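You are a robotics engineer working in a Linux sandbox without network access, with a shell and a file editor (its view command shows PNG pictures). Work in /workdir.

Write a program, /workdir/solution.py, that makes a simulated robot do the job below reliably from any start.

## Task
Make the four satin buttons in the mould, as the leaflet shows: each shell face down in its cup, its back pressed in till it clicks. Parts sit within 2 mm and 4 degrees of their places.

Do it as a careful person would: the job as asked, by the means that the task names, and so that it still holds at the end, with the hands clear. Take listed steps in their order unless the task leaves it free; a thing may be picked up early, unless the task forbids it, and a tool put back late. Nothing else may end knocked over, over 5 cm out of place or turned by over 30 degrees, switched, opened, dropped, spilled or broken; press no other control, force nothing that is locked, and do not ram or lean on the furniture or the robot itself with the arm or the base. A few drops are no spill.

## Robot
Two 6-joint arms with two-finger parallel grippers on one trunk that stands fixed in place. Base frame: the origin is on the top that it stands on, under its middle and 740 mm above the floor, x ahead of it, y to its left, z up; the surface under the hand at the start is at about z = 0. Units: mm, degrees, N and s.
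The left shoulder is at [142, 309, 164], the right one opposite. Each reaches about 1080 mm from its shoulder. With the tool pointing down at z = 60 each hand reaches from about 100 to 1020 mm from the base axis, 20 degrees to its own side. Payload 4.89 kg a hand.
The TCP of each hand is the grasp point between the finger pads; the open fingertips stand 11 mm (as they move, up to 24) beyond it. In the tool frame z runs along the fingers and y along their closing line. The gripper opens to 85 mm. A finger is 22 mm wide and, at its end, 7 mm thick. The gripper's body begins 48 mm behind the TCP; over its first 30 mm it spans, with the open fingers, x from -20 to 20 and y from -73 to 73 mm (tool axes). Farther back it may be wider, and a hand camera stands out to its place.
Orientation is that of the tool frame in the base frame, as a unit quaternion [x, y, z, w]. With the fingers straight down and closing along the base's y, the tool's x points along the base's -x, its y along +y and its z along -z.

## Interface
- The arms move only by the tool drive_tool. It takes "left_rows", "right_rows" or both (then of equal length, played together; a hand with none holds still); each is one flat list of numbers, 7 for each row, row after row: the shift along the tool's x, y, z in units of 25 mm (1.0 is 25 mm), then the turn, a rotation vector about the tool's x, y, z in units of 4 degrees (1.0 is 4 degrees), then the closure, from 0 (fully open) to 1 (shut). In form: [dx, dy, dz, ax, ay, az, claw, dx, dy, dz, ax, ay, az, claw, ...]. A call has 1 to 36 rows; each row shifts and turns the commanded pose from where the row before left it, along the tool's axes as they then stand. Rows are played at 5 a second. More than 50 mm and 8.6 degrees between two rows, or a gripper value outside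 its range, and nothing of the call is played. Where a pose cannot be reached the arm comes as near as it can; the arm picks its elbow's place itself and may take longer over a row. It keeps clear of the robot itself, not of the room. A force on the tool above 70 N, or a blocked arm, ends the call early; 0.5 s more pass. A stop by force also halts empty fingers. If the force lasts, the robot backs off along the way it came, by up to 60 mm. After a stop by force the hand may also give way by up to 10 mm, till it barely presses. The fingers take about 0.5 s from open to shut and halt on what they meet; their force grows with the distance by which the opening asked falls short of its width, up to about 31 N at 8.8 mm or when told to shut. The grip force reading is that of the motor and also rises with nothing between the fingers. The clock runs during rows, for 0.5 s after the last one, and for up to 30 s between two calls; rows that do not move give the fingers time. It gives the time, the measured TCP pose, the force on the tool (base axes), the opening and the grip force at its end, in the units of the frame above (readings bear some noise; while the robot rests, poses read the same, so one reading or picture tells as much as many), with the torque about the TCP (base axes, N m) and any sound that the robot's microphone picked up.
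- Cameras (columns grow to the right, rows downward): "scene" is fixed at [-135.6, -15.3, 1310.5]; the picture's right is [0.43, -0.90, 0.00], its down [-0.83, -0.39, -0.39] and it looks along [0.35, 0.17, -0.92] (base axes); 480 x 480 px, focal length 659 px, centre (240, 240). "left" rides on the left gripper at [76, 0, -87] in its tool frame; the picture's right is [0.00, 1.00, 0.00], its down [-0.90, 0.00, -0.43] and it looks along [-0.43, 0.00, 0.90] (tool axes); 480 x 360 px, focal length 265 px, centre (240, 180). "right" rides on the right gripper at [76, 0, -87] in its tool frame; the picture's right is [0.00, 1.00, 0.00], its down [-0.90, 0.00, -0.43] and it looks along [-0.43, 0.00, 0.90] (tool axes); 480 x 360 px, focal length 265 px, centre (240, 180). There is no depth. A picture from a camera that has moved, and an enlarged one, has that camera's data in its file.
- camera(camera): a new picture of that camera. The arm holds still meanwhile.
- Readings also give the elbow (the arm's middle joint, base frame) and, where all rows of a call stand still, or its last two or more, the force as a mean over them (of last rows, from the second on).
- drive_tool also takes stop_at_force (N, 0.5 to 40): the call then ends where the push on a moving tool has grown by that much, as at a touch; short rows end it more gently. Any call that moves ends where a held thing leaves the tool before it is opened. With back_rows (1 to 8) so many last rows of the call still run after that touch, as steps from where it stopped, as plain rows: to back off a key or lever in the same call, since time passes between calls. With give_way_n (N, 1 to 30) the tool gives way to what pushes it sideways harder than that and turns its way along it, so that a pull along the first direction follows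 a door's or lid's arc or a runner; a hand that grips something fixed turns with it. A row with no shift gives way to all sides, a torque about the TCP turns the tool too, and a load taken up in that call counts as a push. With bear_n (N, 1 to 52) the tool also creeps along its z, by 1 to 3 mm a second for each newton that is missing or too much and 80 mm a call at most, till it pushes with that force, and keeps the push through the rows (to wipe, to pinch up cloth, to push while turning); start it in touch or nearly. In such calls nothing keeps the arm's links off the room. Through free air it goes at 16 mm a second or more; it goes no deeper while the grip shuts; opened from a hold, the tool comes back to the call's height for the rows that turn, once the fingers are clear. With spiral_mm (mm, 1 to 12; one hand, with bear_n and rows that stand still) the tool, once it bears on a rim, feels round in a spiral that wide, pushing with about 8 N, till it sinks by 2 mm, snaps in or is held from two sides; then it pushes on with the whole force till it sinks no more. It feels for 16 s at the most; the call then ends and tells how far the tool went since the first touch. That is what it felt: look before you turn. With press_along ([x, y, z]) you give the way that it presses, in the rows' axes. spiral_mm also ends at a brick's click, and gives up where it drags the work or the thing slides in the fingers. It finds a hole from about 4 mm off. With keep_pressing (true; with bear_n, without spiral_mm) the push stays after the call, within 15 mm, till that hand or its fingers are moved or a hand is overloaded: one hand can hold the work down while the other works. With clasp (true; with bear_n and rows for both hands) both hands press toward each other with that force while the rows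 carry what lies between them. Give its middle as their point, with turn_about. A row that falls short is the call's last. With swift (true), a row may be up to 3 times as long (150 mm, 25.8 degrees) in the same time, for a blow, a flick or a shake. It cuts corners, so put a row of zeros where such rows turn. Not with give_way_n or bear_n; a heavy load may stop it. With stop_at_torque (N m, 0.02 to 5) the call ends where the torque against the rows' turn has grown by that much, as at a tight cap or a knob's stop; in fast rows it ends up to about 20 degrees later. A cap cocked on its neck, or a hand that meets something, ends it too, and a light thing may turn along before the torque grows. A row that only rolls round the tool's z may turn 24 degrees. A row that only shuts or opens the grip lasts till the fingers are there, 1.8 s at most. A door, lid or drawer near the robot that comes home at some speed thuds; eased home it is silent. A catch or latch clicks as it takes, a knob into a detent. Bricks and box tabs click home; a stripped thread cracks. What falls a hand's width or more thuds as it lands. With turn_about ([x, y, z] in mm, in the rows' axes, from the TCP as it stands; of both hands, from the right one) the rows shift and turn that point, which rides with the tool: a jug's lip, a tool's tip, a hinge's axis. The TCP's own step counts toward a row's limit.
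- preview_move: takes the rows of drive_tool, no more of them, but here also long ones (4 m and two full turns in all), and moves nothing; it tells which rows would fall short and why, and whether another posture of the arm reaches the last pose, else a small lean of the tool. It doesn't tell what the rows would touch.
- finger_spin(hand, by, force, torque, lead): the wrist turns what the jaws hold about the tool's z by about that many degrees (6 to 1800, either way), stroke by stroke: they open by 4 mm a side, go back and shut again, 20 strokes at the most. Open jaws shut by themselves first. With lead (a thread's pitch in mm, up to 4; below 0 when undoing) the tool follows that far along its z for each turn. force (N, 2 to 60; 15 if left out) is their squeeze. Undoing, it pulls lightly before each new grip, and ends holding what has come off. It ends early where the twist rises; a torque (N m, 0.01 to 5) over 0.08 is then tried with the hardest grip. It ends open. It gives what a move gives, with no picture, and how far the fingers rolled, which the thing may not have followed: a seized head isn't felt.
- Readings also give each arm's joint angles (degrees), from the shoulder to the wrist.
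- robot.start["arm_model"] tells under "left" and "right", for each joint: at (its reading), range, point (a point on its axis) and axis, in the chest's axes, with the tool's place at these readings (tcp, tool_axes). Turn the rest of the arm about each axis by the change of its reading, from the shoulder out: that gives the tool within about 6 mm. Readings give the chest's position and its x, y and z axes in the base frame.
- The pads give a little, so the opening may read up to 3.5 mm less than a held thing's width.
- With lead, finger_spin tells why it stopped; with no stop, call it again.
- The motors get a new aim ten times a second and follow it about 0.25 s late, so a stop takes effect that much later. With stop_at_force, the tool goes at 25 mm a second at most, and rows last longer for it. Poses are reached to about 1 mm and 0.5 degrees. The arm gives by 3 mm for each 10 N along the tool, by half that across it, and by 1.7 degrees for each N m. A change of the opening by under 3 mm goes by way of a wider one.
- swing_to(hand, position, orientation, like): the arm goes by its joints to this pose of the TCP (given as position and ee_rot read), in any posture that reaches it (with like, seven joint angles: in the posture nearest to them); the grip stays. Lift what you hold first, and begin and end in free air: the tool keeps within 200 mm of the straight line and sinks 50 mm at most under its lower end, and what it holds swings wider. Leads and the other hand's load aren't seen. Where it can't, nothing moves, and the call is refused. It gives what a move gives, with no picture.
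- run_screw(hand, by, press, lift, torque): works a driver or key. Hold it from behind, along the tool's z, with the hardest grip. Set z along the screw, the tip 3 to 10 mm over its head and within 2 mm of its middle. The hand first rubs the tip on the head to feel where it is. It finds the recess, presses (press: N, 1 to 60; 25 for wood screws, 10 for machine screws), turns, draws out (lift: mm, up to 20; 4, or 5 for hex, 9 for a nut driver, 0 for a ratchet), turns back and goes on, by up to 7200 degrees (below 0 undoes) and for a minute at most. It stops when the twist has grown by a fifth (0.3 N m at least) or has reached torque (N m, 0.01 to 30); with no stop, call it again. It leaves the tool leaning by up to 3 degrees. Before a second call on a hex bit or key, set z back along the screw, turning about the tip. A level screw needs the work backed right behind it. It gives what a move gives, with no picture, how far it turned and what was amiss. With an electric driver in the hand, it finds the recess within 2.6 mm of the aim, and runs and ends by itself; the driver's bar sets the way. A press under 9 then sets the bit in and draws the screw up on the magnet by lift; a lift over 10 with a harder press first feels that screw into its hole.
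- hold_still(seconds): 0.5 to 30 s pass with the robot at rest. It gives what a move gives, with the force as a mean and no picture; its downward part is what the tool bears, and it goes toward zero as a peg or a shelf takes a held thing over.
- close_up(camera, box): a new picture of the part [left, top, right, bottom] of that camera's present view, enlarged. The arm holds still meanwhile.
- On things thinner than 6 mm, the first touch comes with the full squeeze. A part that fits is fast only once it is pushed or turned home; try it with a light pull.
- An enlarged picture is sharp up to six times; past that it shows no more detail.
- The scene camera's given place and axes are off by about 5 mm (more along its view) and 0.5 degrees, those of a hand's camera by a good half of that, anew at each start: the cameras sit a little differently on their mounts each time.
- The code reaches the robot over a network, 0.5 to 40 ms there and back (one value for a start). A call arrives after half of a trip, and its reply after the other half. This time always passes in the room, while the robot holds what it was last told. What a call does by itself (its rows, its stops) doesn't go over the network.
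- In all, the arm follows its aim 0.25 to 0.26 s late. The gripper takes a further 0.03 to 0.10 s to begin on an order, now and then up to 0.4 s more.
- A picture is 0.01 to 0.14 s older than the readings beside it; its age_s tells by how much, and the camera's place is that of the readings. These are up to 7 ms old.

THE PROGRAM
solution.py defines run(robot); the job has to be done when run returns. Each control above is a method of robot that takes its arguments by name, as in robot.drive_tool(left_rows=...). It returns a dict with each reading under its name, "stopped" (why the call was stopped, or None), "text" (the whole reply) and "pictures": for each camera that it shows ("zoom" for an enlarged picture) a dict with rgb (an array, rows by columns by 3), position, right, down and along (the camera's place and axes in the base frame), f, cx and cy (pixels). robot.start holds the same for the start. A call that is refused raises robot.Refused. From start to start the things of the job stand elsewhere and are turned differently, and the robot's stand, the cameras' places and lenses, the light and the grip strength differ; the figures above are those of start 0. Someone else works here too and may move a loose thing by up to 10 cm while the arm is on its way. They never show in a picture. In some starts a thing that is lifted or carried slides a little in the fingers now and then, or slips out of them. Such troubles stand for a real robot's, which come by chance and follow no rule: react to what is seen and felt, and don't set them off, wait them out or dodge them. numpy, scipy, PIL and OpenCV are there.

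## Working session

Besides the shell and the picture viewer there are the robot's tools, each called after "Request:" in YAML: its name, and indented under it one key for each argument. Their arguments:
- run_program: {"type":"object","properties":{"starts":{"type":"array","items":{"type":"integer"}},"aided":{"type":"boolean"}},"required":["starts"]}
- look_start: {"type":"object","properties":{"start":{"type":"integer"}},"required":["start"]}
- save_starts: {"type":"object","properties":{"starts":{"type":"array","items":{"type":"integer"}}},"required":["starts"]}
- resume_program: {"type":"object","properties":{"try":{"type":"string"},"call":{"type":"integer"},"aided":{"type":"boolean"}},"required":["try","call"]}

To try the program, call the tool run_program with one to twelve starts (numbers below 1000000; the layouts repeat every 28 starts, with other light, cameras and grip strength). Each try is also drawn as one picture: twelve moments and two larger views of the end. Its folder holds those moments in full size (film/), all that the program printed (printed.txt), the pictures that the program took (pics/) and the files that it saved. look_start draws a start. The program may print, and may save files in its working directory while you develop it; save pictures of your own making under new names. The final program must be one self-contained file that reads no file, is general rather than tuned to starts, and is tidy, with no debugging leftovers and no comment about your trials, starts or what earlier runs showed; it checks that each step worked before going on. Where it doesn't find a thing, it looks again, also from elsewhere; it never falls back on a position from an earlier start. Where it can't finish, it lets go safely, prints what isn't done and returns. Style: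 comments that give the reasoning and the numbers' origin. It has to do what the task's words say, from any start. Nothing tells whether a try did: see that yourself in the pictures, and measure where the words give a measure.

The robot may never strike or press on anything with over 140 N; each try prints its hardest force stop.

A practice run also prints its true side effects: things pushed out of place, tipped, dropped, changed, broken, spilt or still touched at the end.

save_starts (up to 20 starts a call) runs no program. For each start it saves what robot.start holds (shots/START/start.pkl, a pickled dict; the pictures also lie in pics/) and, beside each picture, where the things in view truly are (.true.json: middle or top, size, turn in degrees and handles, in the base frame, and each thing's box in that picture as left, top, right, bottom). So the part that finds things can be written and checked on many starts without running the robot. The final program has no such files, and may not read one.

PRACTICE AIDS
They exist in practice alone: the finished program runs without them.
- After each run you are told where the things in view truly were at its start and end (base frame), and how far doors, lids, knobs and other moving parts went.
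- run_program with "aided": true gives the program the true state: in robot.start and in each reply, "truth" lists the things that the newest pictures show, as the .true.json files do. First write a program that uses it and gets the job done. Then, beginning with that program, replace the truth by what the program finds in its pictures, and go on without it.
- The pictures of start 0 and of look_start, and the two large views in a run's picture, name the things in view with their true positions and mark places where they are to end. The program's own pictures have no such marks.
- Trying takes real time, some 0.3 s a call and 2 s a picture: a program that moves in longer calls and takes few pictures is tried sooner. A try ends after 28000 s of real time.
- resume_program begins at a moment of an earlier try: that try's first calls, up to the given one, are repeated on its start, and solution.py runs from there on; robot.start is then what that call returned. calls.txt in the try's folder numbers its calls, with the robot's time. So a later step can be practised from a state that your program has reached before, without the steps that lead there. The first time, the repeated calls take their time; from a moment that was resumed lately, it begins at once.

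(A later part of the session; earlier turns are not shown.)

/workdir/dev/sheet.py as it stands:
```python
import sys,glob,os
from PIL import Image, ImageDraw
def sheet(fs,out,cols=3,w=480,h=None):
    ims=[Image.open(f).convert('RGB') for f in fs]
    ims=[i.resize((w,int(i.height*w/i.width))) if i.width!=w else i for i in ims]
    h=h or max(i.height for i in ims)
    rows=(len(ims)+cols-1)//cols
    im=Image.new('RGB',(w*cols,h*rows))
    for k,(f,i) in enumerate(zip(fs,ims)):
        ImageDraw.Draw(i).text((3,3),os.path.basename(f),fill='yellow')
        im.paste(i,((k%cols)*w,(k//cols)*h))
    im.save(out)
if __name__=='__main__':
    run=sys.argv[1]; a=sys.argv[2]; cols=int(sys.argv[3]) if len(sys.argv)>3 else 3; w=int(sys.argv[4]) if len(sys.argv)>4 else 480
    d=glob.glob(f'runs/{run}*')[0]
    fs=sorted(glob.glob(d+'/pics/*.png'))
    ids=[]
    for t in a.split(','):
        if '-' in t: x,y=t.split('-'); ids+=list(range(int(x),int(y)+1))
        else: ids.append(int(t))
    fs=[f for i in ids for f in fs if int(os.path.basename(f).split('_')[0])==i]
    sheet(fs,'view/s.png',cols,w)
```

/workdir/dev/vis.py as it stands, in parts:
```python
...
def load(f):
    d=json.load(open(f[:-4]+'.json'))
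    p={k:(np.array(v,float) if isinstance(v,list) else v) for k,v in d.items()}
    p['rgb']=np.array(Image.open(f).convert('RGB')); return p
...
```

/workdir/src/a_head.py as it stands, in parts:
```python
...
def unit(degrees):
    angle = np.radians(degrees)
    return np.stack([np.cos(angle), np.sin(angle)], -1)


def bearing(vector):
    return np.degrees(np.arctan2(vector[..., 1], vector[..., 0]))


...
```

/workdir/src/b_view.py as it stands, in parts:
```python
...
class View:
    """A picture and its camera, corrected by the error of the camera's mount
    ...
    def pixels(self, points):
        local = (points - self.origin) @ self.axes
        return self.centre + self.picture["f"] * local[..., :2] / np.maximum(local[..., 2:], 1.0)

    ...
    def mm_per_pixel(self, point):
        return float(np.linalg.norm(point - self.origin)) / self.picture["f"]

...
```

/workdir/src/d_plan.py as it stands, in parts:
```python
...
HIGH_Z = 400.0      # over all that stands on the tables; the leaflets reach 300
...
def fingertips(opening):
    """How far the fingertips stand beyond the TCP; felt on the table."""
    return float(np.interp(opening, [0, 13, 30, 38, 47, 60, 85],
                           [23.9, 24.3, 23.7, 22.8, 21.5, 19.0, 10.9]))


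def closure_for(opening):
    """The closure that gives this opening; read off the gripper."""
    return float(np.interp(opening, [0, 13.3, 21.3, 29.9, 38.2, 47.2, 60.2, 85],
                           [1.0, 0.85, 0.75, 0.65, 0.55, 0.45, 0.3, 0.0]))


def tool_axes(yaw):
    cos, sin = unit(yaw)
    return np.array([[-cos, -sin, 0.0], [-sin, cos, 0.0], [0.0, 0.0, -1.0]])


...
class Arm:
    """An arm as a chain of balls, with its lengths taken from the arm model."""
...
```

```bash
cd /workdir; cat dev/e5.py dev/e6.py; ls runs; ls runs/*/pics | head -150; ls shots/0 shots/0/pics
```

```text
def run(robot):
    b=B(robot)
    h='right'
    R=downR(0)
    b.go(h,[300,0,330],R)
    cups=[[310.45,160.38],[310.5,96.31],[310.54,38.31],[310.54,-15.68]]
    b.go(h,[310,96,100],R,claw=1.0)
    for name,P in [('floor',[310.5,96.3]),('rim',[310.5+22,96.3]),('board',[310.5+24,128]),('floor small',[310.5,38.3]),('table',[250,96])]:
        b.go(h,P+[54]); b.fine(h,P+[54]); print(name)
        b.go(h,P+[20],step=2,stop_at_force=3)
        b.go(h,P+[60])
    def cl(w): return float(np.interp(w,[0,13.3,21.3,29.9,38.2,47.2,60.2,85],[1,.85,.75,.65,.55,.45,.3,0]))
    def put_shell(P,D,cup):
        b.go(h,P+[70],claw=cl(D+14))
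        b.go(h,P+[40]); b.fine(h,P+[40])
        z=(22.8 if D==38 else 23.7)+5
        b.go(h,P+[z]); b.fine(h,P+[z])
        b.grip(h,1.0)
        b.zoom(h,P+[8],35)
        b.go(h,P+[z+35]); b.cam(h)
        b.go(h,cup+[z+35]); b.fine(h,cup+[z+28]); b.zoom(h,cup+[25],35)
        b.go(h,cup+[z+12],step=2,stop_at_force=4); b.zoom(h,cup+[25],35)
        b.grip(h,cl(D+8))
        b.go(h,cup+[z+50]); b.zoom(h,cup+[25],35)
    def put_back(P,cup):
        b.go(h,P+[80],claw=cl(30))
        b.go(h,P+[45]); b.fine(h,P+[45])
        z=24.3+4.5
        b.go(h,P+[z]); b.fine(h,P+[z])
        b.grip(h,1.0)
        b.zoom(h,P+[8],35)
        b.go(h,P+[z+40]); b.cam(h)
        b.go(h,cup+[z+40]); b.fine(h,cup+[z+34]); b.zoom(h,cup+[28],35)
        b.go(h,cup+[z+20],step=2,stop_at_force=4); b.zoom(h,cup+[28],35)
        for i in range(14):
            p=b.cmd[h][0]
            r=b.go(h,p-[0,0,1.2])
            if 'click' in r['text'] or r[h+'_wrist_force'][2]>55: break
        b.zoom(h,cup+[28],35)
        b.go(h,b.pose(h)[0]+[0,0,0.5])
        b.grip(h,cl(25))
        b.go(h,cup+[z+60]); b.zoom(h,cup+[28],35)
    put_shell([199,67],38,cups[1])
    put_shell([380,214],29,cups[2])
    put_back([242,-62],cups[1])
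    put_back([347,-103],cups[2])
    b.go(h,[300,80,150]); b.cam(h)
def run(robot):
    import pickle
    b=B(robot)
    for h in ('left','right'):
        b.go(h,np.r_[b.cmd[h][0][:2],400])
    p=b.cmd['left'][0]; d=p[:2]-[60,420]; a0=np.degrees(np.arctan2(d[1],d[0])); r0=np.linalg.norm(d)
    for t in np.linspace(0,1,9)[1:]:
        a=a0+(150-a0)*t; r=r0+(480-r0)*t
        b.go('left',[60+r*np.cos(np.radians(a)),420+r*np.sin(np.radians(a)),400],downR(150*t))
    print(b.last['left_joint angles'])
    robot.camera(camera='scene')
    h='right'
    b.go(h,[300,0,400]); b.go(h,[260,80,100],downR(60))
    res={}
    pts=[(40,156),(58,151),(71,211),(96,285),(83,144),(90,68),(95,-15),(86,-51),(103,-31),(163,323),(150,310),(204,459),(207,400),(60,100),(30,100),(20,220),(60,280),(70,0),(50,-80),(20,-120),(140,-250),(160,520)]
    for P in pts:
        out=[]
        for yaw in range(-90,240,30):
            p0,R0=b.cmd[h]
            rows=[]
            for q,y in [((260,80,100),(60+yaw)/2),((260,80,100),yaw),((*P,100),yaw),((*P,27),yaw)]:
                rows+=b.rows(h,q,downR(y),step=1000,astep=180,claw=0.4); b.cmd[h]=(np.array(q,float),downR(y))
            b.cmd[h]=(p0,R0)
            r=robot.preview_move(right_rows=[float(v) for r in rows for v in r])
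            res[P,yaw]=r['text']; out.append('ok' if 'every row' in r['text'] else '--')
        print(P,' '.join(out))
    for t in list(set(res.values()))[:14]: print(t)
    pickle.dump(res,open('reach.pkl','wb'))
    b.go(h,[260,80,200],downR(150)); b.cam(h)
    b.go(h,[260,80,200],downR(180,-40)); b.cam(h)
    b.go(h,[260,80,200],downR(135,-40)); b.cam(h)
    b.go(h,[260,0,400],downR(180,-60)); b.cam(h)
    b.go(h,[200,200,200],downR(225,-50)); b.cam(h)
002_start1
004_start6
005_start6
006_start6
007_start6
008_start6
009_start6
010_start6
runs/002_start1/pics:
000_left.json
000_left.png
000_right.json
000_right.png
000_scene.json
000_scene.png

runs/004_start6/pics:
000_left.json
000_left.png
000_right.json
000_right.png
000_scene.json
000_scene.png
001_zoom.json
001_zoom.png
002_zoom.json
002_zoom.png
003_zoom.json
003_zoom.png
004_zoom.json
004_zoom.png
005_zoom.json
005_zoom.png
006_zoom.json
006_zoom.png

runs/005_start6/pics:
000_left.json
000_left.png
000_right.json
000_right.png
000_scene.json
000_scene.png
002_right.json
002_right.png
004_right.json
004_right.png
006_right.json
006_right.png
007_zoom.json
007_zoom.png
010_right.json
010_right.png
011_zoom.json
011_zoom.png
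016_right.json
016_right.png
018_right.json
018_right.png
019_scene.json
019_scene.png

runs/006_start6/pics:
000_left.json
000_left.png
000_right.json
000_right.png
000_scene.json
000_scene.png
082_right.json
082_right.png

runs/007_start6/pics:
000_left.json
000_left.png
000_right.json
000_right.png
000_scene.json
000_scene.png

runs/008_start6/pics:
000_left.json
000_left.png
000_right.json
000_right.png
000_scene.json
000_scene.png
005_zoom.json
005_zoom.png
007_zoom.json
007_zoom.png
010_zoom.json
010_zoom.png
015_zoom.json
015_zoom.png
017_zoom.json
017_zoom.png
020_zoom.json
020_zoom.png
025_zoom.json
025_zoom.png
027_zoom.json
027_zoom.png
031_zoom.json
031_zoom.png
036_zoom.json
036_zoom.png
038_zoom.json
038_zoom.png
041_zoom.json
041_zoom.png
045_right.json
045_right.png
047_right.json
047_right.png
049_right.json
049_right.png
052_right.json
052_right.png

runs/009_start6/pics:
000_left.json
000_left.png
000_right.json
000_right.png
000_scene.json
000_scene.png
054_zoom.json
054_zoom.png
057_right.json
057_right.png
066_zoom.json
066_zoom.png
068_zoom.json
068_zoom.png
071_zoom.json
071_zoom.png
084_zoom.json
084_zoom.png
086_right.json
086_right.png
094_zoom.json
094_zoom.png
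096_zoom.json
096_zoom.png
099_zoom.json
099_zoom.png
114_zoom.json
114_zoom.png
116_right.json
116_right.png
123_zoom.json
123_zoom.png
125_zoom.json
125_zoom.png
142_zoom.json
142_zoom.png
147_zoom.json
shots/0:
pics
start.pkl

shots/0/pics:
000_left.json
000_left.png
000_left.true.json
000_right.json
000_right.png
000_right.true.json
000_scene.json
000_scene.png
000_scene.true.json
```

View /workdir/start0/pics/000_scene.png

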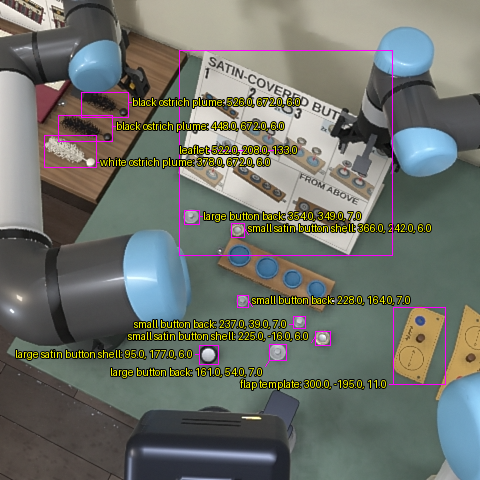

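```bash
cd /workdir; ls runs/009_start6/pics/*.png | wc -l; ls runs/009_start6/pics/*.png; python3 dev/sheet.py 009 54,57,66,68,71,84,94,99,114,123,142,147 3 480
```

```text
26
runs/009_start6/pics/000_left.png
runs/009_start6/pics/000_right.png
runs/009_start6/pics/000_scene.png
runs/009_start6/pics/054_zoom.png
runs/009_start6/pics/057_right.png
runs/009_start6/pics/066_zoom.png
runs/009_start6/pics/068_zoom.png
runs/009_start6/pics/071_zoom.png
runs/009_start6/pics/084_zoom.png
runs/009_start6/pics/086_right.png
runs/009_start6/pics/094_zoom.png
runs/009_start6/pics/096_zoom.png
runs/009_start6/pics/099_zoom.png
runs/009_start6/pics/114_zoom.png
runs/009_start6/pics/116_right.png
runs/009_start6/pics/123_zoom.png
runs/009_start6/pics/125_zoom.png
runs/009_start6/pics/142_zoom.png
runs/009_start6/pics/147_zoom.png
runs/009_start6/pics/162_zoom.png
runs/009_start6/pics/164_right.png
runs/009_start6/pics/173_zoom.png
runs/009_start6/pics/176_zoom.png
runs/009_start6/pics/192_zoom.png
runs/009_start6/pics/196_zoom.png
runs/009_start6/pics/199_right.png
```

View /workdir/view/s.png

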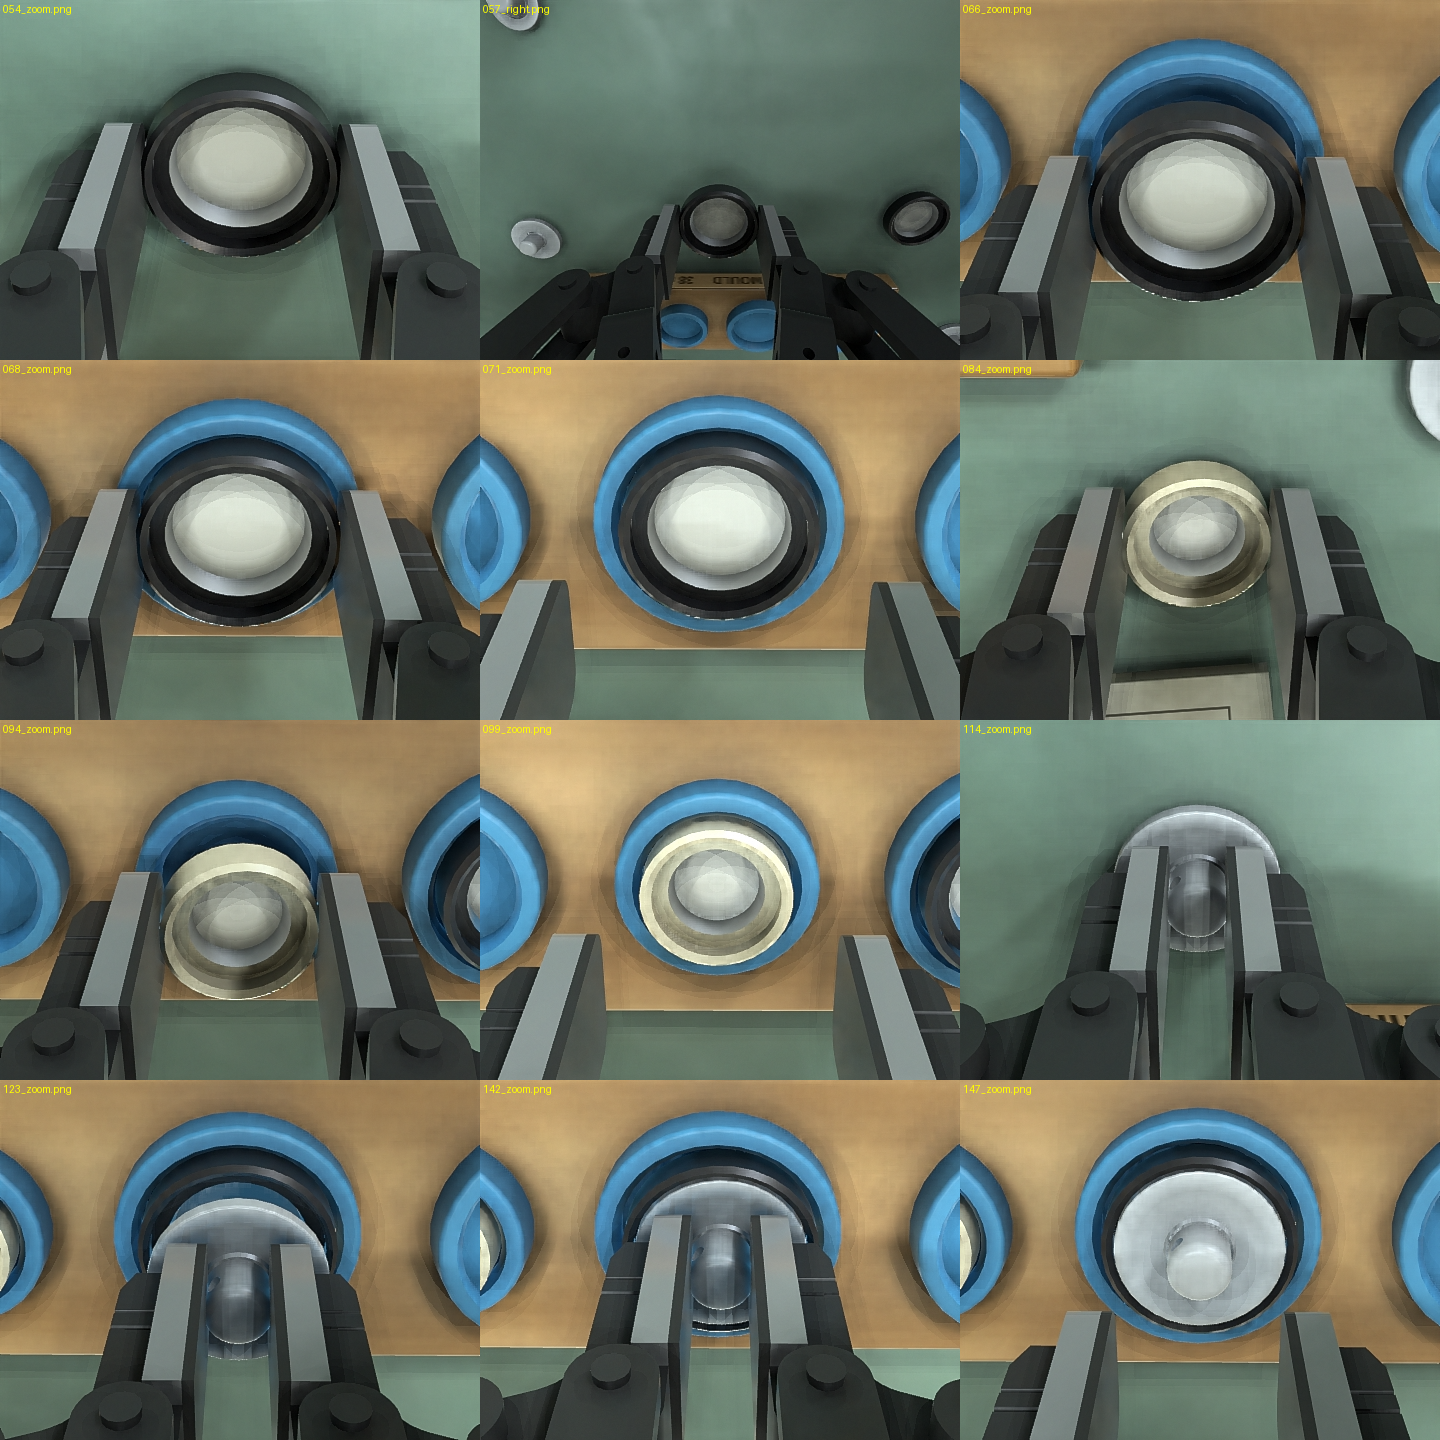

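```bash
cd /workdir; sed -n 1,200p runs/009_start6/printed.txt | cut -c1-190 | sed -n '42,125p'; python3 - <<'E'
import pickle,numpy as np
for s in range(0,28,3):
    d=pickle.load(open(f'shots/{s}/start.pkl','rb'))
    print(s,d['left_position'],d['left_ee_rot'],d['right_position'],d['right_ee_rot'],d['chest position'],d['pictures']['right']['f'],d['right_grip_width'])
print(d.keys()); print(d['pictures']['right'].keys())
E
```

```text
go right [199  67  40] err [-2.1 -0.9 -0.1] [ 0.1  0.  -0.1] at [196.9  66.1  39.9] F [-1.0, 1.0, 0.3] w 51.9 0.0 t 38.4 []
go right [201.1  67.9  40.1] err [-1.5 -1.4 -0.5] [ 0.1  0.  -0.1] at [199.6  66.5  39.6] F [0.4, 0.0, -0.3] w 51.7 0.1 t 39.1 []
go right [200.7  68.2  40.3] err [-1.3 -0.9  0.8] [ 0.1  0.  -0.1] at [199.4  67.3  41.1] F [-0.1, -0.4, 0.1] w 52.1 0.1 t 39.8 []
go right [200.5  68.   39.7] err [-1.  -0.5  0.1] [ 0.1  0.  -0.1] at [199.5  67.5  39.8] F [0.7, -0.4, -0.6] w 51.6 0.1 t 40.5 []
go right [200.2  67.7  39.8] err [-0.6 -0.1  1.1] [ 0.1  0.  -0.1] at [199.6  67.6  40.9] F [0.0, -0.3, 0.1] w 51.6 0.0 t 41.3 []
go right [199.8  67.4  39.3] err [-1.1 -0.8  1.6] [ 0.1  0.  -0.1] at [198.7  66.6  40.9] F [-0.4, 0.2, -0.4] w 51.6 0.0 t 42.0 []
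go right [200.   67.6  38.7] err [-1.  -0.8  2. ] [ 0.1  0.  -0.1] at [199.   66.8  40.7] F [0.0, 0.0, -0.7] w 51.6 0.1 t 42.7 []
go right [199.   67.   27.8] err [-0.8 -1.1  2.2] [ 0.1  0.  -0.1] at [198.2  65.9  30. ] F [0.8, 0.2, -0.3] w 51.6 0.1 t 43.4 []
go right [199.8  68.1  25.6] err [-0.8 -0.7  1.4] [ 0.1  0.  -0.1] at [199.   67.4  27. ] F [0.8, 0.7, -0.4] w 51.8 0.0 t 44.1 []
grip 1.0 [199.1, 67.3, 26.5] F [0.0, 0.3, 0.0] w 38.0 19.3 t 45.5 []
go right [199.   67.   62.8] err [-0.6 -1.1  4. ] [ 0.1  0.  -0.1] at [198.4  65.9  66.8] F [0.5, 0.0, 0.5] w 38.0 19.2 t 46.3 []
go right [310.5  96.3  62.8] err [1.8 0.3 2. ] [ 0.1  0.1 -0.1] at [312.3  96.6  64.8] F [0.8, 0.2, -0.2] w 38.0 0.2 t 47.4 []
go right [308.7  96.   53.8] err [ 1.  -0.7  2.2] [ 0.1  0.  -0.1] at [309.7  95.3  56. ] F [-0.4, -0.3, -0.1] w 38.0 20.3 t 48.1 []
go right [309.2  96.6  53.7] err [-0.1  0.6  0.8] [ 0.1  0.  -0.1] at [309.1  97.2  54.5] F [0.4, 0.7, -0.2] w 38.0 19.4 t 48.8 []
go right [310.   96.1  54.5] err [0.9 0.5 1.3] [ 0.1  0.  -0.1] at [310.9  96.6  55.8] F [0.2, -0.6, 0.6] w 38.0 19.9 t 49.5 []
go right [309.8  95.9  54.5] err [ 0.6 -0.1  0.5] [ 0.1  0.  -0.1] at [310.4  95.8  55. ] F [0.6, -0.1, 0.3] w 38.0 19.6 t 50.2 []
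go right [309.8  96.2  54.9] err [ 0.5 -0.3  1.1] [ 0.1  0.  -0.1] at [310.3  95.9  56. ] F [-0.2, 0.0, -1.0] w 38.0 19.9 t 51.0 []
go right [310.   96.5  54.8] err [ 0.3 -0.6  1.1] [ 0.1  0.  -0.1] at [310.3  95.9  55.9] F [0.7, -0.7, -0.9] w 38.0 19.6 t 51.7 []
go right [310.5  96.3  39.8] err [-0.5 -0.   7.3] [ 0.1  0.  -0.1] at [310.   96.3  47.1] F [-0.7, 0.3, 1.4] w 38.0 20.1 t 53.6 ['stopped in row 7 (right hand): the force on the tool changed
grip 0.4633333333333334 [309.9, 96.3, 47.0] F [-0.8, -0.7, -0.3] w 46.0 0.1 t 54.5 []
go right [310.5  96.3  77.8] err [-0.4  0.1  1.1] [ 0.2  0.  -0.1] at [310.1  96.4  78.9] F [1.1, 0.2, 0.3] w 46.0 0.1 t 55.2 []
go right [380 214  70] err [0.  1.4 1.1] [-0.1  0.1 -0.1] at [380.  215.4  71.1] F [-0.1, 0.0, 0.9] w 43.2 0.1 t 56.5 []
go right [380 214  40] err [ 0.  -2.2  0.3] [ 0.1  0.  -0.1] at [380.  211.8  40.3] F [-0.1, 0.9, 0.5] w 43.2 0.1 t 57.2 []
go right [380.  216.2  39.7] err [ 0.2 -1.5  0.7] [ 0.1  0.  -0.1] at [380.2 214.7  40.4] F [-0.3, 0.1, -0.1] w 43.2 0.1 t 58.0 []
go right [379.9 215.8  39.5] err [-0.6 -1.1 -0.6] [ 0.1  0.  -0.1] at [379.3 214.7  38.9] F [-0.2, 1.0, -1.0] w 43.2 0.0 t 58.7 []
go right [380.3 215.4  40.1] err [ 0.  -0.5 -0.3] [ 0.1  0.  -0.1] at [380.3 214.9  39.8] F [-0.4, -0.6, -0.4] w 43.2 0.0 t 59.4 []
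go right [380.1 214.8  40.2] err [ 0.1  0.1 -0.5] [ 0.1  0.  -0.1] at [380.2 214.9  39.7] F [-0.3, -0.1, 0.3] w 43.2 0.1 t 60.1 []
go right [380.  214.3  40.4] err [ 0.2  0.6 -0.7] [ 0.1  0.  -0.1] at [380.2 214.9  39.7] F [0.4, 0.1, -0.2] w 43.2 0.0 t 60.8 []
go right [379.9 213.7  40.6] err [-0.6  1.1 -0.7] [ 0.1  0.  -0.1] at [379.3 214.8  39.9] F [0.2, -0.9, -0.1] w 43.2 0.1 t 61.5 []
go right [380.  214.   28.7] err [ 0.  -0.3 -0.3] [ 0.1  0.  -0.1] at [380.  213.7  28.4] F [-0.8, 0.7, -0.8] w 43.2 0.0 t 62.2 []
grip 1.0 [380.0, 213.9, 29.1] F [-0.4, 0.1, 2.0] w 28.8 19.3 t 63.7 []
go right [380.  214.   63.7] err [-1.6  0.8 -1.5] [ 0.1  0.  -0.1] at [378.4 214.8  62.2] F [-0.1, -0.2, 0.9] w 28.8 19.7 t 64.4 []
go right [310.5  38.3  63.7] err [-2.5 -0.7  1.1] [ 0.2  0.  -0.1] at [308.   37.6  64.8] F [0.5, -0.9, 0.2] w 28.8 19.2 t 65.9 []
go right [313.1  39.   55.6] err [-0.9 -0.   0.6] [ 0.1  0.  -0.1] at [312.2  39.   56.2] F [0.3, -0.3, 0.3] w 28.8 19.6 t 66.6 []
go right [312.1  38.6  55.9] err [-0.8 -0.   0.3] [ 0.1  0.  -0.1] at [311.3  38.6  56.2] F [-0.1, -1.1, 0.0] w 28.8 19.9 t 67.3 []
go right [311.6  38.4  56.2] err [-0.4  0.1  0.9] [ 0.1  0.  -0.1] at [311.2  38.5  57.1] F [-0.4, -1.1, -0.4] w 28.8 19.2 t 68.0 []
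go right [311.2  38.3  56. ] err [-0.   0.2  1.1] [ 0.1  0.  -0.1] at [311.2  38.5  57.1] F [-0.4, 0.0, -0.1] w 28.8 19.5 t 68.8 []
go right [310.8  38.2  55.7] err [-0.6  0.4  0.3] [ 0.1  0.  -0.1] at [310.2  38.6  56. ] F [0.1, 0.1, 0.3] w 28.8 19.7 t 69.5 []
go right [310.5  38.3  40.7] err [-0.5  0.3  7.1] [ 0.1  0.  -0.1] at [310.   38.6  47.8] F [-0.3, 0.0, 0.4] w 28.8 19.5 t 71.2 ['stopped in row 6 (right hand): the force on the tool changed
grip 0.5644578313253013 [310.0, 38.6, 47.8] F [0.2, -0.8, 0.7] w 36.9 0.1 t 72.3 []
go right [310.5  38.3  78.7] err [ 0.3  0.3 -1.3] [ 0.2  0.  -0.1] at [310.8  38.6  77.4] F [-0.5, 0.5, 0.3] w 36.9 0.0 t 73.0 []
go right [242 -62  80] err [-0.8 -0.3  1.3] [ 0.5 -0.1 -0.1] at [241.2 -62.3  81.3] F [1.4, 0.4, -1.3] w 30.0 0.0 t 74.2 []
go right [242 -62  45] err [ 0.4 -0.5  3.1] [ 0.1  0.1 -0.1] at [242.4 -62.5  48.1] F [0.3, -0.1, 0.2] w 29.6 0.1 t 74.9 []
go right [241.6 -61.5  41.9] err [0.8 0.3 2.2] [ 0.1  0.  -0.1] at [242.4 -61.2  44.1] F [0.0, -1.1, -0.1] w 30.0 0.0 t 75.6 []
go right [241.4 -62.   42.4] err [0.  0.3 1.5] [ 0.1  0.  -0.1] at [241.4 -61.7  43.9] F [0.1, 0.1, 0.3] w 30.0 0.1 t 76.3 []
go right [241.7 -62.2  43.1] err [0.5 0.8 2.1] [ 0.1  0.  -0.1] at [242.2 -61.4  45.2] F [0.2, -0.3, -0.5] w 30.0 0.1 t 77.0 []
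go right [241.6 -62.5  43. ] err [-0.9  1.   1.5] [ 0.1  0.  -0.1] at [240.7 -61.5  44.5] F [0.1, 0.2, 0.2] w 30.0 0.0 t 77.7 []
go right [242.4 -62.8  43.3] err [-0.6  0.4  0.1] [ 0.1  0.  -0.1] at [241.8 -62.4  43.4] F [0.6, 0.5, -0.1] w 30.0 0.0 t 78.4 []
go right [242.5 -62.6  44.2] err [-0.8  1.   1.2] [ 0.1  0.  -0.1] at [241.7 -61.6  45.4] F [0.2, 0.7, -0.7] w 30.0 0.0 t 79.2 []
go right [242.  -62.   28.8] err [0.2 0.8 0.8] [ 0.1  0.  -0.1] at [242.2 -61.2  29.6] F [-0.9, -0.2, 0.1] w 30.0 0.1 t 79.9 []
go right [241.8 -62.8  28. ] err [0.3 1.6 1.6] [ 0.1  0.  -0.1] at [242.1 -61.2  29.6] F [0.1, 0.2, -0.7] w 30.0 0.0 t 80.6 []
go right [241.7 -63.3  27.5] err [0.4 1.1 1.3] [ 0.1  0.  -0.1] at [242.1 -62.2  28.8] F [-0.4, 0.2, -0.4] w 30.0 0.1 t 81.3 []
grip 1.0 [242.1, -62.2, 28.8] F [0.2, -0.2, -0.2] w 11.5 20.0 t 82.2 []
go right [242.  -62.   68.8] err [-1.  -0.4 -0.4] [ 0.1  0.  -0.1] at [241.  -62.4  68.4] F [-0.5, -0.3, -0.1] w 11.5 19.5 t 82.9 []
go right [310.5  96.3  68.8] err [0.6 1.2 1.5] [ 0.   0.1 -0.1] at [311.1  97.5  70.3] F [0.1, 0.1, -1.0] w 11.5 19.5 t 84.3 []
go right [309.9  95.1  61.3] err [0.  1.  1.4] [ 0.2  0.  -0.1] at [309.9  96.1  62.7] F [-0.2, -0.3, -0.1] w 11.5 20.1 t 85.0 []
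go right [310.3  95.2  61.4] err [-0.5  0.8  1.4] [ 0.1  0.  -0.1] at [309.8  96.   62.8] F [-0.1, 0.3, 0.6] w 11.5 19.7 t 85.7 []
go right [310.7  95.4  61.4] err [-0.9  0.6  1.3] [ 0.1  0.  -0.1] at [309.8  96.   62.7] F [-0.2, 0.4, -0.6] w 11.5 19.7 t 86.4 []
go right [311.1  95.6  61.4] err [-0.2  0.6  1.4] [ 0.1  0.  -0.1] at [310.9  96.2  62.8] F [-0.6, 0.6, 0.2] w 11.5 19.7 t 87.1 []
go right [310.5  96.3  48.8] err [-0.6  0.3  5.4] [ 0.   0.1 -0.1] at [309.9  96.6  54.2] F [-0.1, -1.2, 0.4] w 11.5 20.0 t 89.0 ['heard: snap', 'stopped in row 7 (right hand): the force on 
go right [310.5  96.3  53. ] err [-0.6  0.2  0.7] [ 0.1  0.  -0.1] at [309.9  96.5  53.7] F [-0.3, -1.2, 1.7] w 11.5 19.3 t 89.7 []
go right [310.5  96.3  51.8] err [-0.6  0.4  1.9] [-0.1  0.  -0.1] at [309.9  96.7  53.7] F [0.0, -4.0, 3.2] w 11.5 19.5 t 90.4 []
go right [310.5  96.3  50.6] err [-0.3  0.4  2.9] [-0.1  0.2 -0.1] at [310.2  96.7  53.5] F [-4.3, -4.7, 7.3] w 11.5 19.5 t 91.1 []
go right [310.5  96.3  49.4] err [-0.4  0.3  4. ] [ 0.1  0.  -0.1] at [310.1  96.6  53.4] F [-2.6, -3.3, 9.6] w 11.5 20.4 t 91.8 []
go right [310.5  96.3  48.2] err [-0.1  0.2  5.1] [0.1 0.2 0. ] at [310.4  96.5  53.3] F [-4.5, -4.0, 13.7] w 11.5 19.6 t 92.6 []
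go right [310.5  96.3  47. ] err [-0.1  0.2  6.1] [ 0.1  0.  -0.1] at [310.4  96.5  53.1] F [-3.9, -3.3, 17.1] w 11.5 19.8 t 93.3 []
go right [310.5  96.3  45.8] err [-0.1  0.2  7.3] [ 0.1  0.  -0.1] at [310.4  96.5  53.1] F [-3.2, -4.5, 17.0] w 11.5 19.7 t 94.0 []
go right [310.5  96.3  44.6] err [0.  0.2 8.4] [ 0.1  0.  -0.1] at [310.5  96.5  53. ] F [-3.7, -5.4, 23.4] w 11.5 19.7 t 94.7 []
go right [310.5  96.3  43.4] err [0.  0.2 9.6] [ 0.1  0.  -0.1] at [310.5  96.5  53. ] F [-5.0, -6.9, 25.7] w 11.5 20.6 t 95.4 []
go right [310.5  96.3  42.2] err [ 0.   0.3 10.8] [ 0.1  0.  -0.1] at [310.5  96.6  53. ] F [-5.6, -6.4, 27.8] w 11.5 20.3 t 96.1 []
go right [310.5  96.3  41. ] err [-0.2  0.3 12. ] [ 0.1 -0.2 -0.1] at [310.3  96.6  53. ] F [-3.0, -6.1, 27.1] w 11.5 20.3 t 96.8 []
go right [310.5  96.3  39.8] err [-0.2  0.2 13.2] [ 0.3 -0.2 -0.1] at [310.3  96.5  53. ] F [-3.3, -5.5, 31.7] w 11.5 20.0 t 97.6 []
go right [310.5  96.3  38.6] err [-0.1  0.2 14.3] [ 0.3  0.  -0. ] at [310.4  96.5  52.9] F [-7.2, -6.4, 34.1] w 11.5 19.5 t 98.3 []
go right [310.5  96.3  37.4] err [ 0.   0.3 15.4] [ 0.1  0.  -0.1] at [310.5  96.6  52.8] F [-7.0, -8.8, 37.0] w 11.5 19.8 t 99.0 []
go right [310.5  96.6  53.3] err [0.  0.  0.2] [-0.2  0.2 -0.1] at [310.5  96.6  53.5] F [-2.9, -2.9, 0.4] w 11.5 20.1 t 99.7 []
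grip 0.7069767441860465 [310.4, 96.5, 53.4] F [-0.1, -0.3, -0.1] w 24.8 0.0 t 101.0 []
go right [310.5  96.3  88.8] err [ 0.1 -0.   0.4] [ 0.   0.1 -0.1] at [310.6  96.3  89.2] F [-0.1, -0.1, -0.5] w 24.8 0.1 t 101.8 []
go right [ 347 -103   80] err [-0.8 -0.6  0.3] [ 0.3  0.1 -0.1] at [ 346.2 -103.6   80.3] F [-0.3, 0.0, 0.3] w 29.5 0.0 t 103.3 []
go right [ 347 -103   45] err [-1.2 -1.9  2.2] [ 0.   0.1 -0.1] at [ 345.8 -104.9   47.2] F [-0.3, 0.8, 0.6] w 29.5 0.0 t 104.0 []
go right [ 348.2 -101.1   42.8] err [-0.1 -1.5  1.5] [ 0.   0.1 -0.1] at [ 348.1 -102.6   44.3] F [-0.2, 0.8, 0.0] w 29.5 0.2 t 104.7 []
go right [ 347.5 -101.3   43.2] err [ 0.6 -1.2  1.1] [ 0.   0.1 -0.1] at [ 348.1 -102.5   44.3] F [0.2, 0.4, 0.5] w 29.5 0.0 t 105.4 []
go right [ 346.9 -101.6   43.6] err [ 0.1 -1.   0.8] [ 0.   0.1 -0.1] at [ 347.  -102.6   44.4] F [-0.1, 0.3, -0.9] w 29.5 0.1 t 106.1 []
go right [ 347.  -103.    28.8] err [0.3 0.6 0. ] [ 0.   0.1 -0.1] at [ 347.3 -102.4   28.8] F [-0.4, -0.8, -0.9] w 29.5 0.1 t 106.8 []
go right [ 346.7 -103.6   28.8] err [-0.1  0.1 -0.1] [ 0.   0.1 -0.1] at [ 346.6 -103.5   28.7] F [0.3, -0.1, -0.1] w 29.5 0.1 t 107.6 []
0 [418.4, 517.5, 281.4] [0.0, 1.0, 0.0, 0.0] [473.3, 34.2, 309.0] [-0.001, 1.0, 0.0, 0.0] [0.1, -0.0, 163.9] 264.9 85.0
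3 [554.7, 212.4, 316.4] [0.0, 1.0, 0.0, 0.0] [515.7, -221.1, 319.9] [0.0, 1.0, 0.0, 0.0] [0.0, 0.1, 163.9] 264.9 85.2
6 [408.3, 441.1, 242.4] [0.0, 1.0, 0.0, 0.0] [560.8, -16.3, 327.1] [0.0, 1.0, 0.0, 0.001] [0.1, 0.0, 164.0] 264.9 85.0
9 [451.7, 501.2, 298.1] [0.0, 1.0, 0.0, 0.0] [474.4, -23.0, 344.3] [0.0, 1.0, 0.0, 0.0] [0.0, -0.0, 164.0] 264.9 85.1
12 [461.1, 581.6, 302.8] [0.0, 1.0, 0.0, 0.0] [386.0, 42.5, 343.2] [0.0, 1.0, 0.0, 0.0] [-0.1, -0.1, 164.0] 264.9 85.3
15 [520.3, 536.1, 326.0] [0.0, 1.0, 0.0, 0.0] [474.8, -0.6, 283.6] [0.0, 1.0, 0.0, 0.0] [0.1, -0.0, 163.8] 264.9 85.3
18 [398.7, 453.1, 279.0] [0.0, 1.0, 0.0, 0.0] [473.1, 36.1, 244.6] [-0.001, 1.0, 0.0, 0.0] [-0.0, 0.0, 163.9] 264.9 85.0
21 [496.9, 542.9, 262.9] [0.0, 1.0, 0.0, 0.0] [387.8, 22.4, 340.7] [0.0, 1.0, 0.0, 0.0] [0.1, 0.1, 164.0] 264.9 85.5
24 [474.9, 603.4, 257.4] [0.0, 1.0, 0.0, 0.0] [467.1, 83.1, 249.7] [0.0, 1.0, 0.0, 0.0] [0.1, 0.0, 164.1] 264.9 85.3
27 [487.0, 396.0, 292.9] [0.0, 1.0, 0.0, 0.0] [556.3, -72.9, 337.1] [0.0, 1.0, 0.0, 0.0] [-0.0, -0.1, 164.2] 264.9 85.2
dict_keys(['stopped', 'text', 'time_s', 'left_position', 'left_ee_rot', 'left_wrist_force', 'left_moment', 'left_grip_width', 'left_grasp_force', 'left_joint angles', 'left_elbow', 'right_position', 'right_ee_rot', 'right_wrist_force', 'right_moment', 'right_grip_width', 'right_grasp_force', 'right_joint angles', 'right_elbow', 'chest position', 'chest axes', 'pictures', 'arm_model'])
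dict_keys(['position', 'right', 'down', 'along', 'f', 'cx', 'cy', 'age_s', 'rgb'])
```

```bash
cd /workdir; cat > src/e_hand.py <<'E'
# --- One hand ----------------------------------------------------------------

ROW_MM, ROW_DEGREES, ROWS_A_CALL = 45.0, 8.0, 36    # just within drive_tool's limits
OPEN = 85.0


class Hand:
    """An arm with its gripper and camera. It always points straight down."""

    def __init__(self, robot, name):
        self.robot, self.name, self.reading = robot, name, robot.start
        self.arm = Arm(name, robot.start["arm_model"][name], np.array(robot.start["chest position"]))
        self.opening = OPEN         # as asked; `width` is what the fingers read
        self.mount = np.zeros(6)
        self.heard = ""
        # The robot adds each row to the pose it was last told, so that pose is tracked.
        self.aim = np.zeros(4)
        self.aim = self.pose
        self.first_picture = robot.start["pictures"][name]
        self.first_pose = self.position, self.axes

    @property
    def position(self):
        return np.array(self.reading[self.name + "_position"])

    @property
    def axes(self):
        return Rotation.from_quat(self.reading[self.name + "_ee_rot"]).as_matrix()

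    @property
    def pose(self):
        turned = bearing(-self.axes[:, 0]) - self.aim[3]
        return np.append(self.position, self.aim[3] + (turned + 180) % 360 - 180)

    @property
    def width(self):
        return self.reading[self.name + "_grip_width"]

    @property
    def push(self):
        """How hard the hand presses down."""
        return self.reading[self.name + "_wrist_force"][2]

    def rows(self, start, goal, row_mm=ROW_MM, row_degrees=ROW_DEGREES):
        span = goal - start
        count = 1 + int(max(np.linalg.norm(span[:3]) / row_mm, abs(span[3]) / row_degrees))
        step = span / count
        return [[*step[:3] @ tool_axes(start[3] + k * step[3]) / 25, 0.0, 0.0, -step[3] / 4,
                 closure_for(self.opening)] for k in range(count)]

    def as_argument(self, rows):
        return {self.name + "_rows": [float(value) for row in rows for value in row]}

    def move(self, *way, row_mm=ROW_MM, **stops):
        """Go through these poses. False if the robot ended the move early."""
        poses = np.array([self.aim, *way], float)
        rows = [row for a, b in zip(poses, poses[1:]) for row in self.rows(a, b, row_mm)]
        # A stop can leave the hand leaning; less than a degree is the arm's own play.
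        lean = Rotation.from_matrix(self.axes.T @ tool_axes(self.pose[3])).as_rotvec(degrees=True)[:2]
        if np.linalg.norm(lean) > 1.0:
            rows[0][3:5] = np.clip(lean, -2, 2) / 4
        for first in range(0, len(rows), ROWS_A_CALL):
            self.reading = self.robot.drive_tool(**self.as_argument(rows[first:first + ROWS_A_CALL]), **stops)
            self.heard += " ".join(line for line in self.reading["text"].splitlines() if "heard" in line)
            if self.reading["stopped"]:
                self.aim = self.pose
                return False
        self.aim = poses[-1]
        return True

    def can_follow(self, *way):
        poses = np.array([self.aim, *way], float)
        rows = [row for a, b in zip(poses, poses[1:]) for row in self.rows(a, b, 300.0, 60.0)]
        return "fall short" not in self.robot.preview_move(**self.as_argument(rows))["text"]

    def set_opening(self, opening):
        self.opening = opening
        self.move(self.aim)

    def settle(self, place, within):
        """Bring the TCP to a place as the readings have it. A move ends up to
        a few mm off, and the joints' play swallows a part of each correction."""
        for gain in (1.0, 0.7, 0.7, 0.7, 0.6, 0.6, 0.5, 0.5, 0.5, 0.5):
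            miss = place - self.position
            if np.hypot(*miss[:2]) < within and abs(miss[2]) < 1.0:
                break
            if not self.move(self.aim + gain * np.append(miss, 0.0), row_mm=10.0):
                return False
        return True

    def look(self):
        return View(self.robot.camera(camera=self.name)["pictures"][self.name], self.mount)

    def outlook(self):
        """The geometry of the camera's present view, without a new picture."""
        position, axes = self.first_pose
        turn = self.axes @ axes.T
        picture = {**self.first_picture,
                   **{key: turn @ self.first_picture[key] for key in ("right", "down", "along")}}
        picture["position"] = self.position + turn @ (self.first_picture["position"] - position)
        return View(picture, self.mount)

    def look_at(self, point, radius):
        """A close-up of so many mm round a point; six times is the sharpest."""
        view = self.outlook()
        half = np.clip(radius / view.mm_per_pixel(point), 30, 179) * np.array([4 / 3, 1])
        middle = np.clip(view.pixels(point), half, view.size - half)
        box = [int(value) for value in np.concatenate([middle - half, middle + half])]
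        return View(self.robot.close_up(camera=self.name, box=box)["pictures"]["zoom"], self.mount)

    def hides(self, view, points):
        """Which points lie behind the fingers or the gripper, as the camera sees them."""
        eye, points = (view.origin - self.position) @ self.axes, (points - self.position) @ self.axes
        rays = eye + np.linspace(0.3, 1.0, 50).reshape(-1, *[1] * points.ndim) * (points - eye)
        x, y, z = np.abs(rays[..., 0]), np.abs(rays[..., 1]) - self.width / 2, rays[..., 2] - fingertips(self.width)
        pads = (x < 12.5) & (y > -1.0) & (y < 10) & (z < 1)
        links = (x < 15) & (y > 0) & (y < 14 - z * 0.6) & (z < -12)
        body = (x < 21) & (rays[..., 2] < -45) & (np.abs(rays[..., 1]) < 75)
        return (pads | links | body).any(axis=0)


E
cat > dev/e7.py <<'E'
def park(hand):
    base=hand.arm.base; line=hand.aim[:2]-base[:2]; a0=bearing(line); r0=np.linalg.norm(line); y0=hand.aim[3]
    s=hand.arm.side
    way=[(*(base[:2]+(r0+(480-r0)*t)*unit(a0+(s*150-a0)*t)),HIGH_Z,y0+(s*150-y0)*t) for t in np.linspace(0,1,9)[1:]]
    hand.move(*way)
def run(robot):
    L,R=Hand(robot,'left'),Hand(robot,'right')
    for h in (L,R):
        h.move((*h.aim[:2],HIGH_Z,h.aim[3]))
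    park(L)
    R.move((290,0,HIGH_Z,45))
    for y in (-134,106,346):
        R.move((290,y,340,90)); R.look()
    print(list(R.reading.keys()))
E
cat src/a_head.py src/b_view.py src/d_plan.py src/e_hand.py dev/e7.py > solution.py; python3 -c "import solution"
```

```text
(no output)
```

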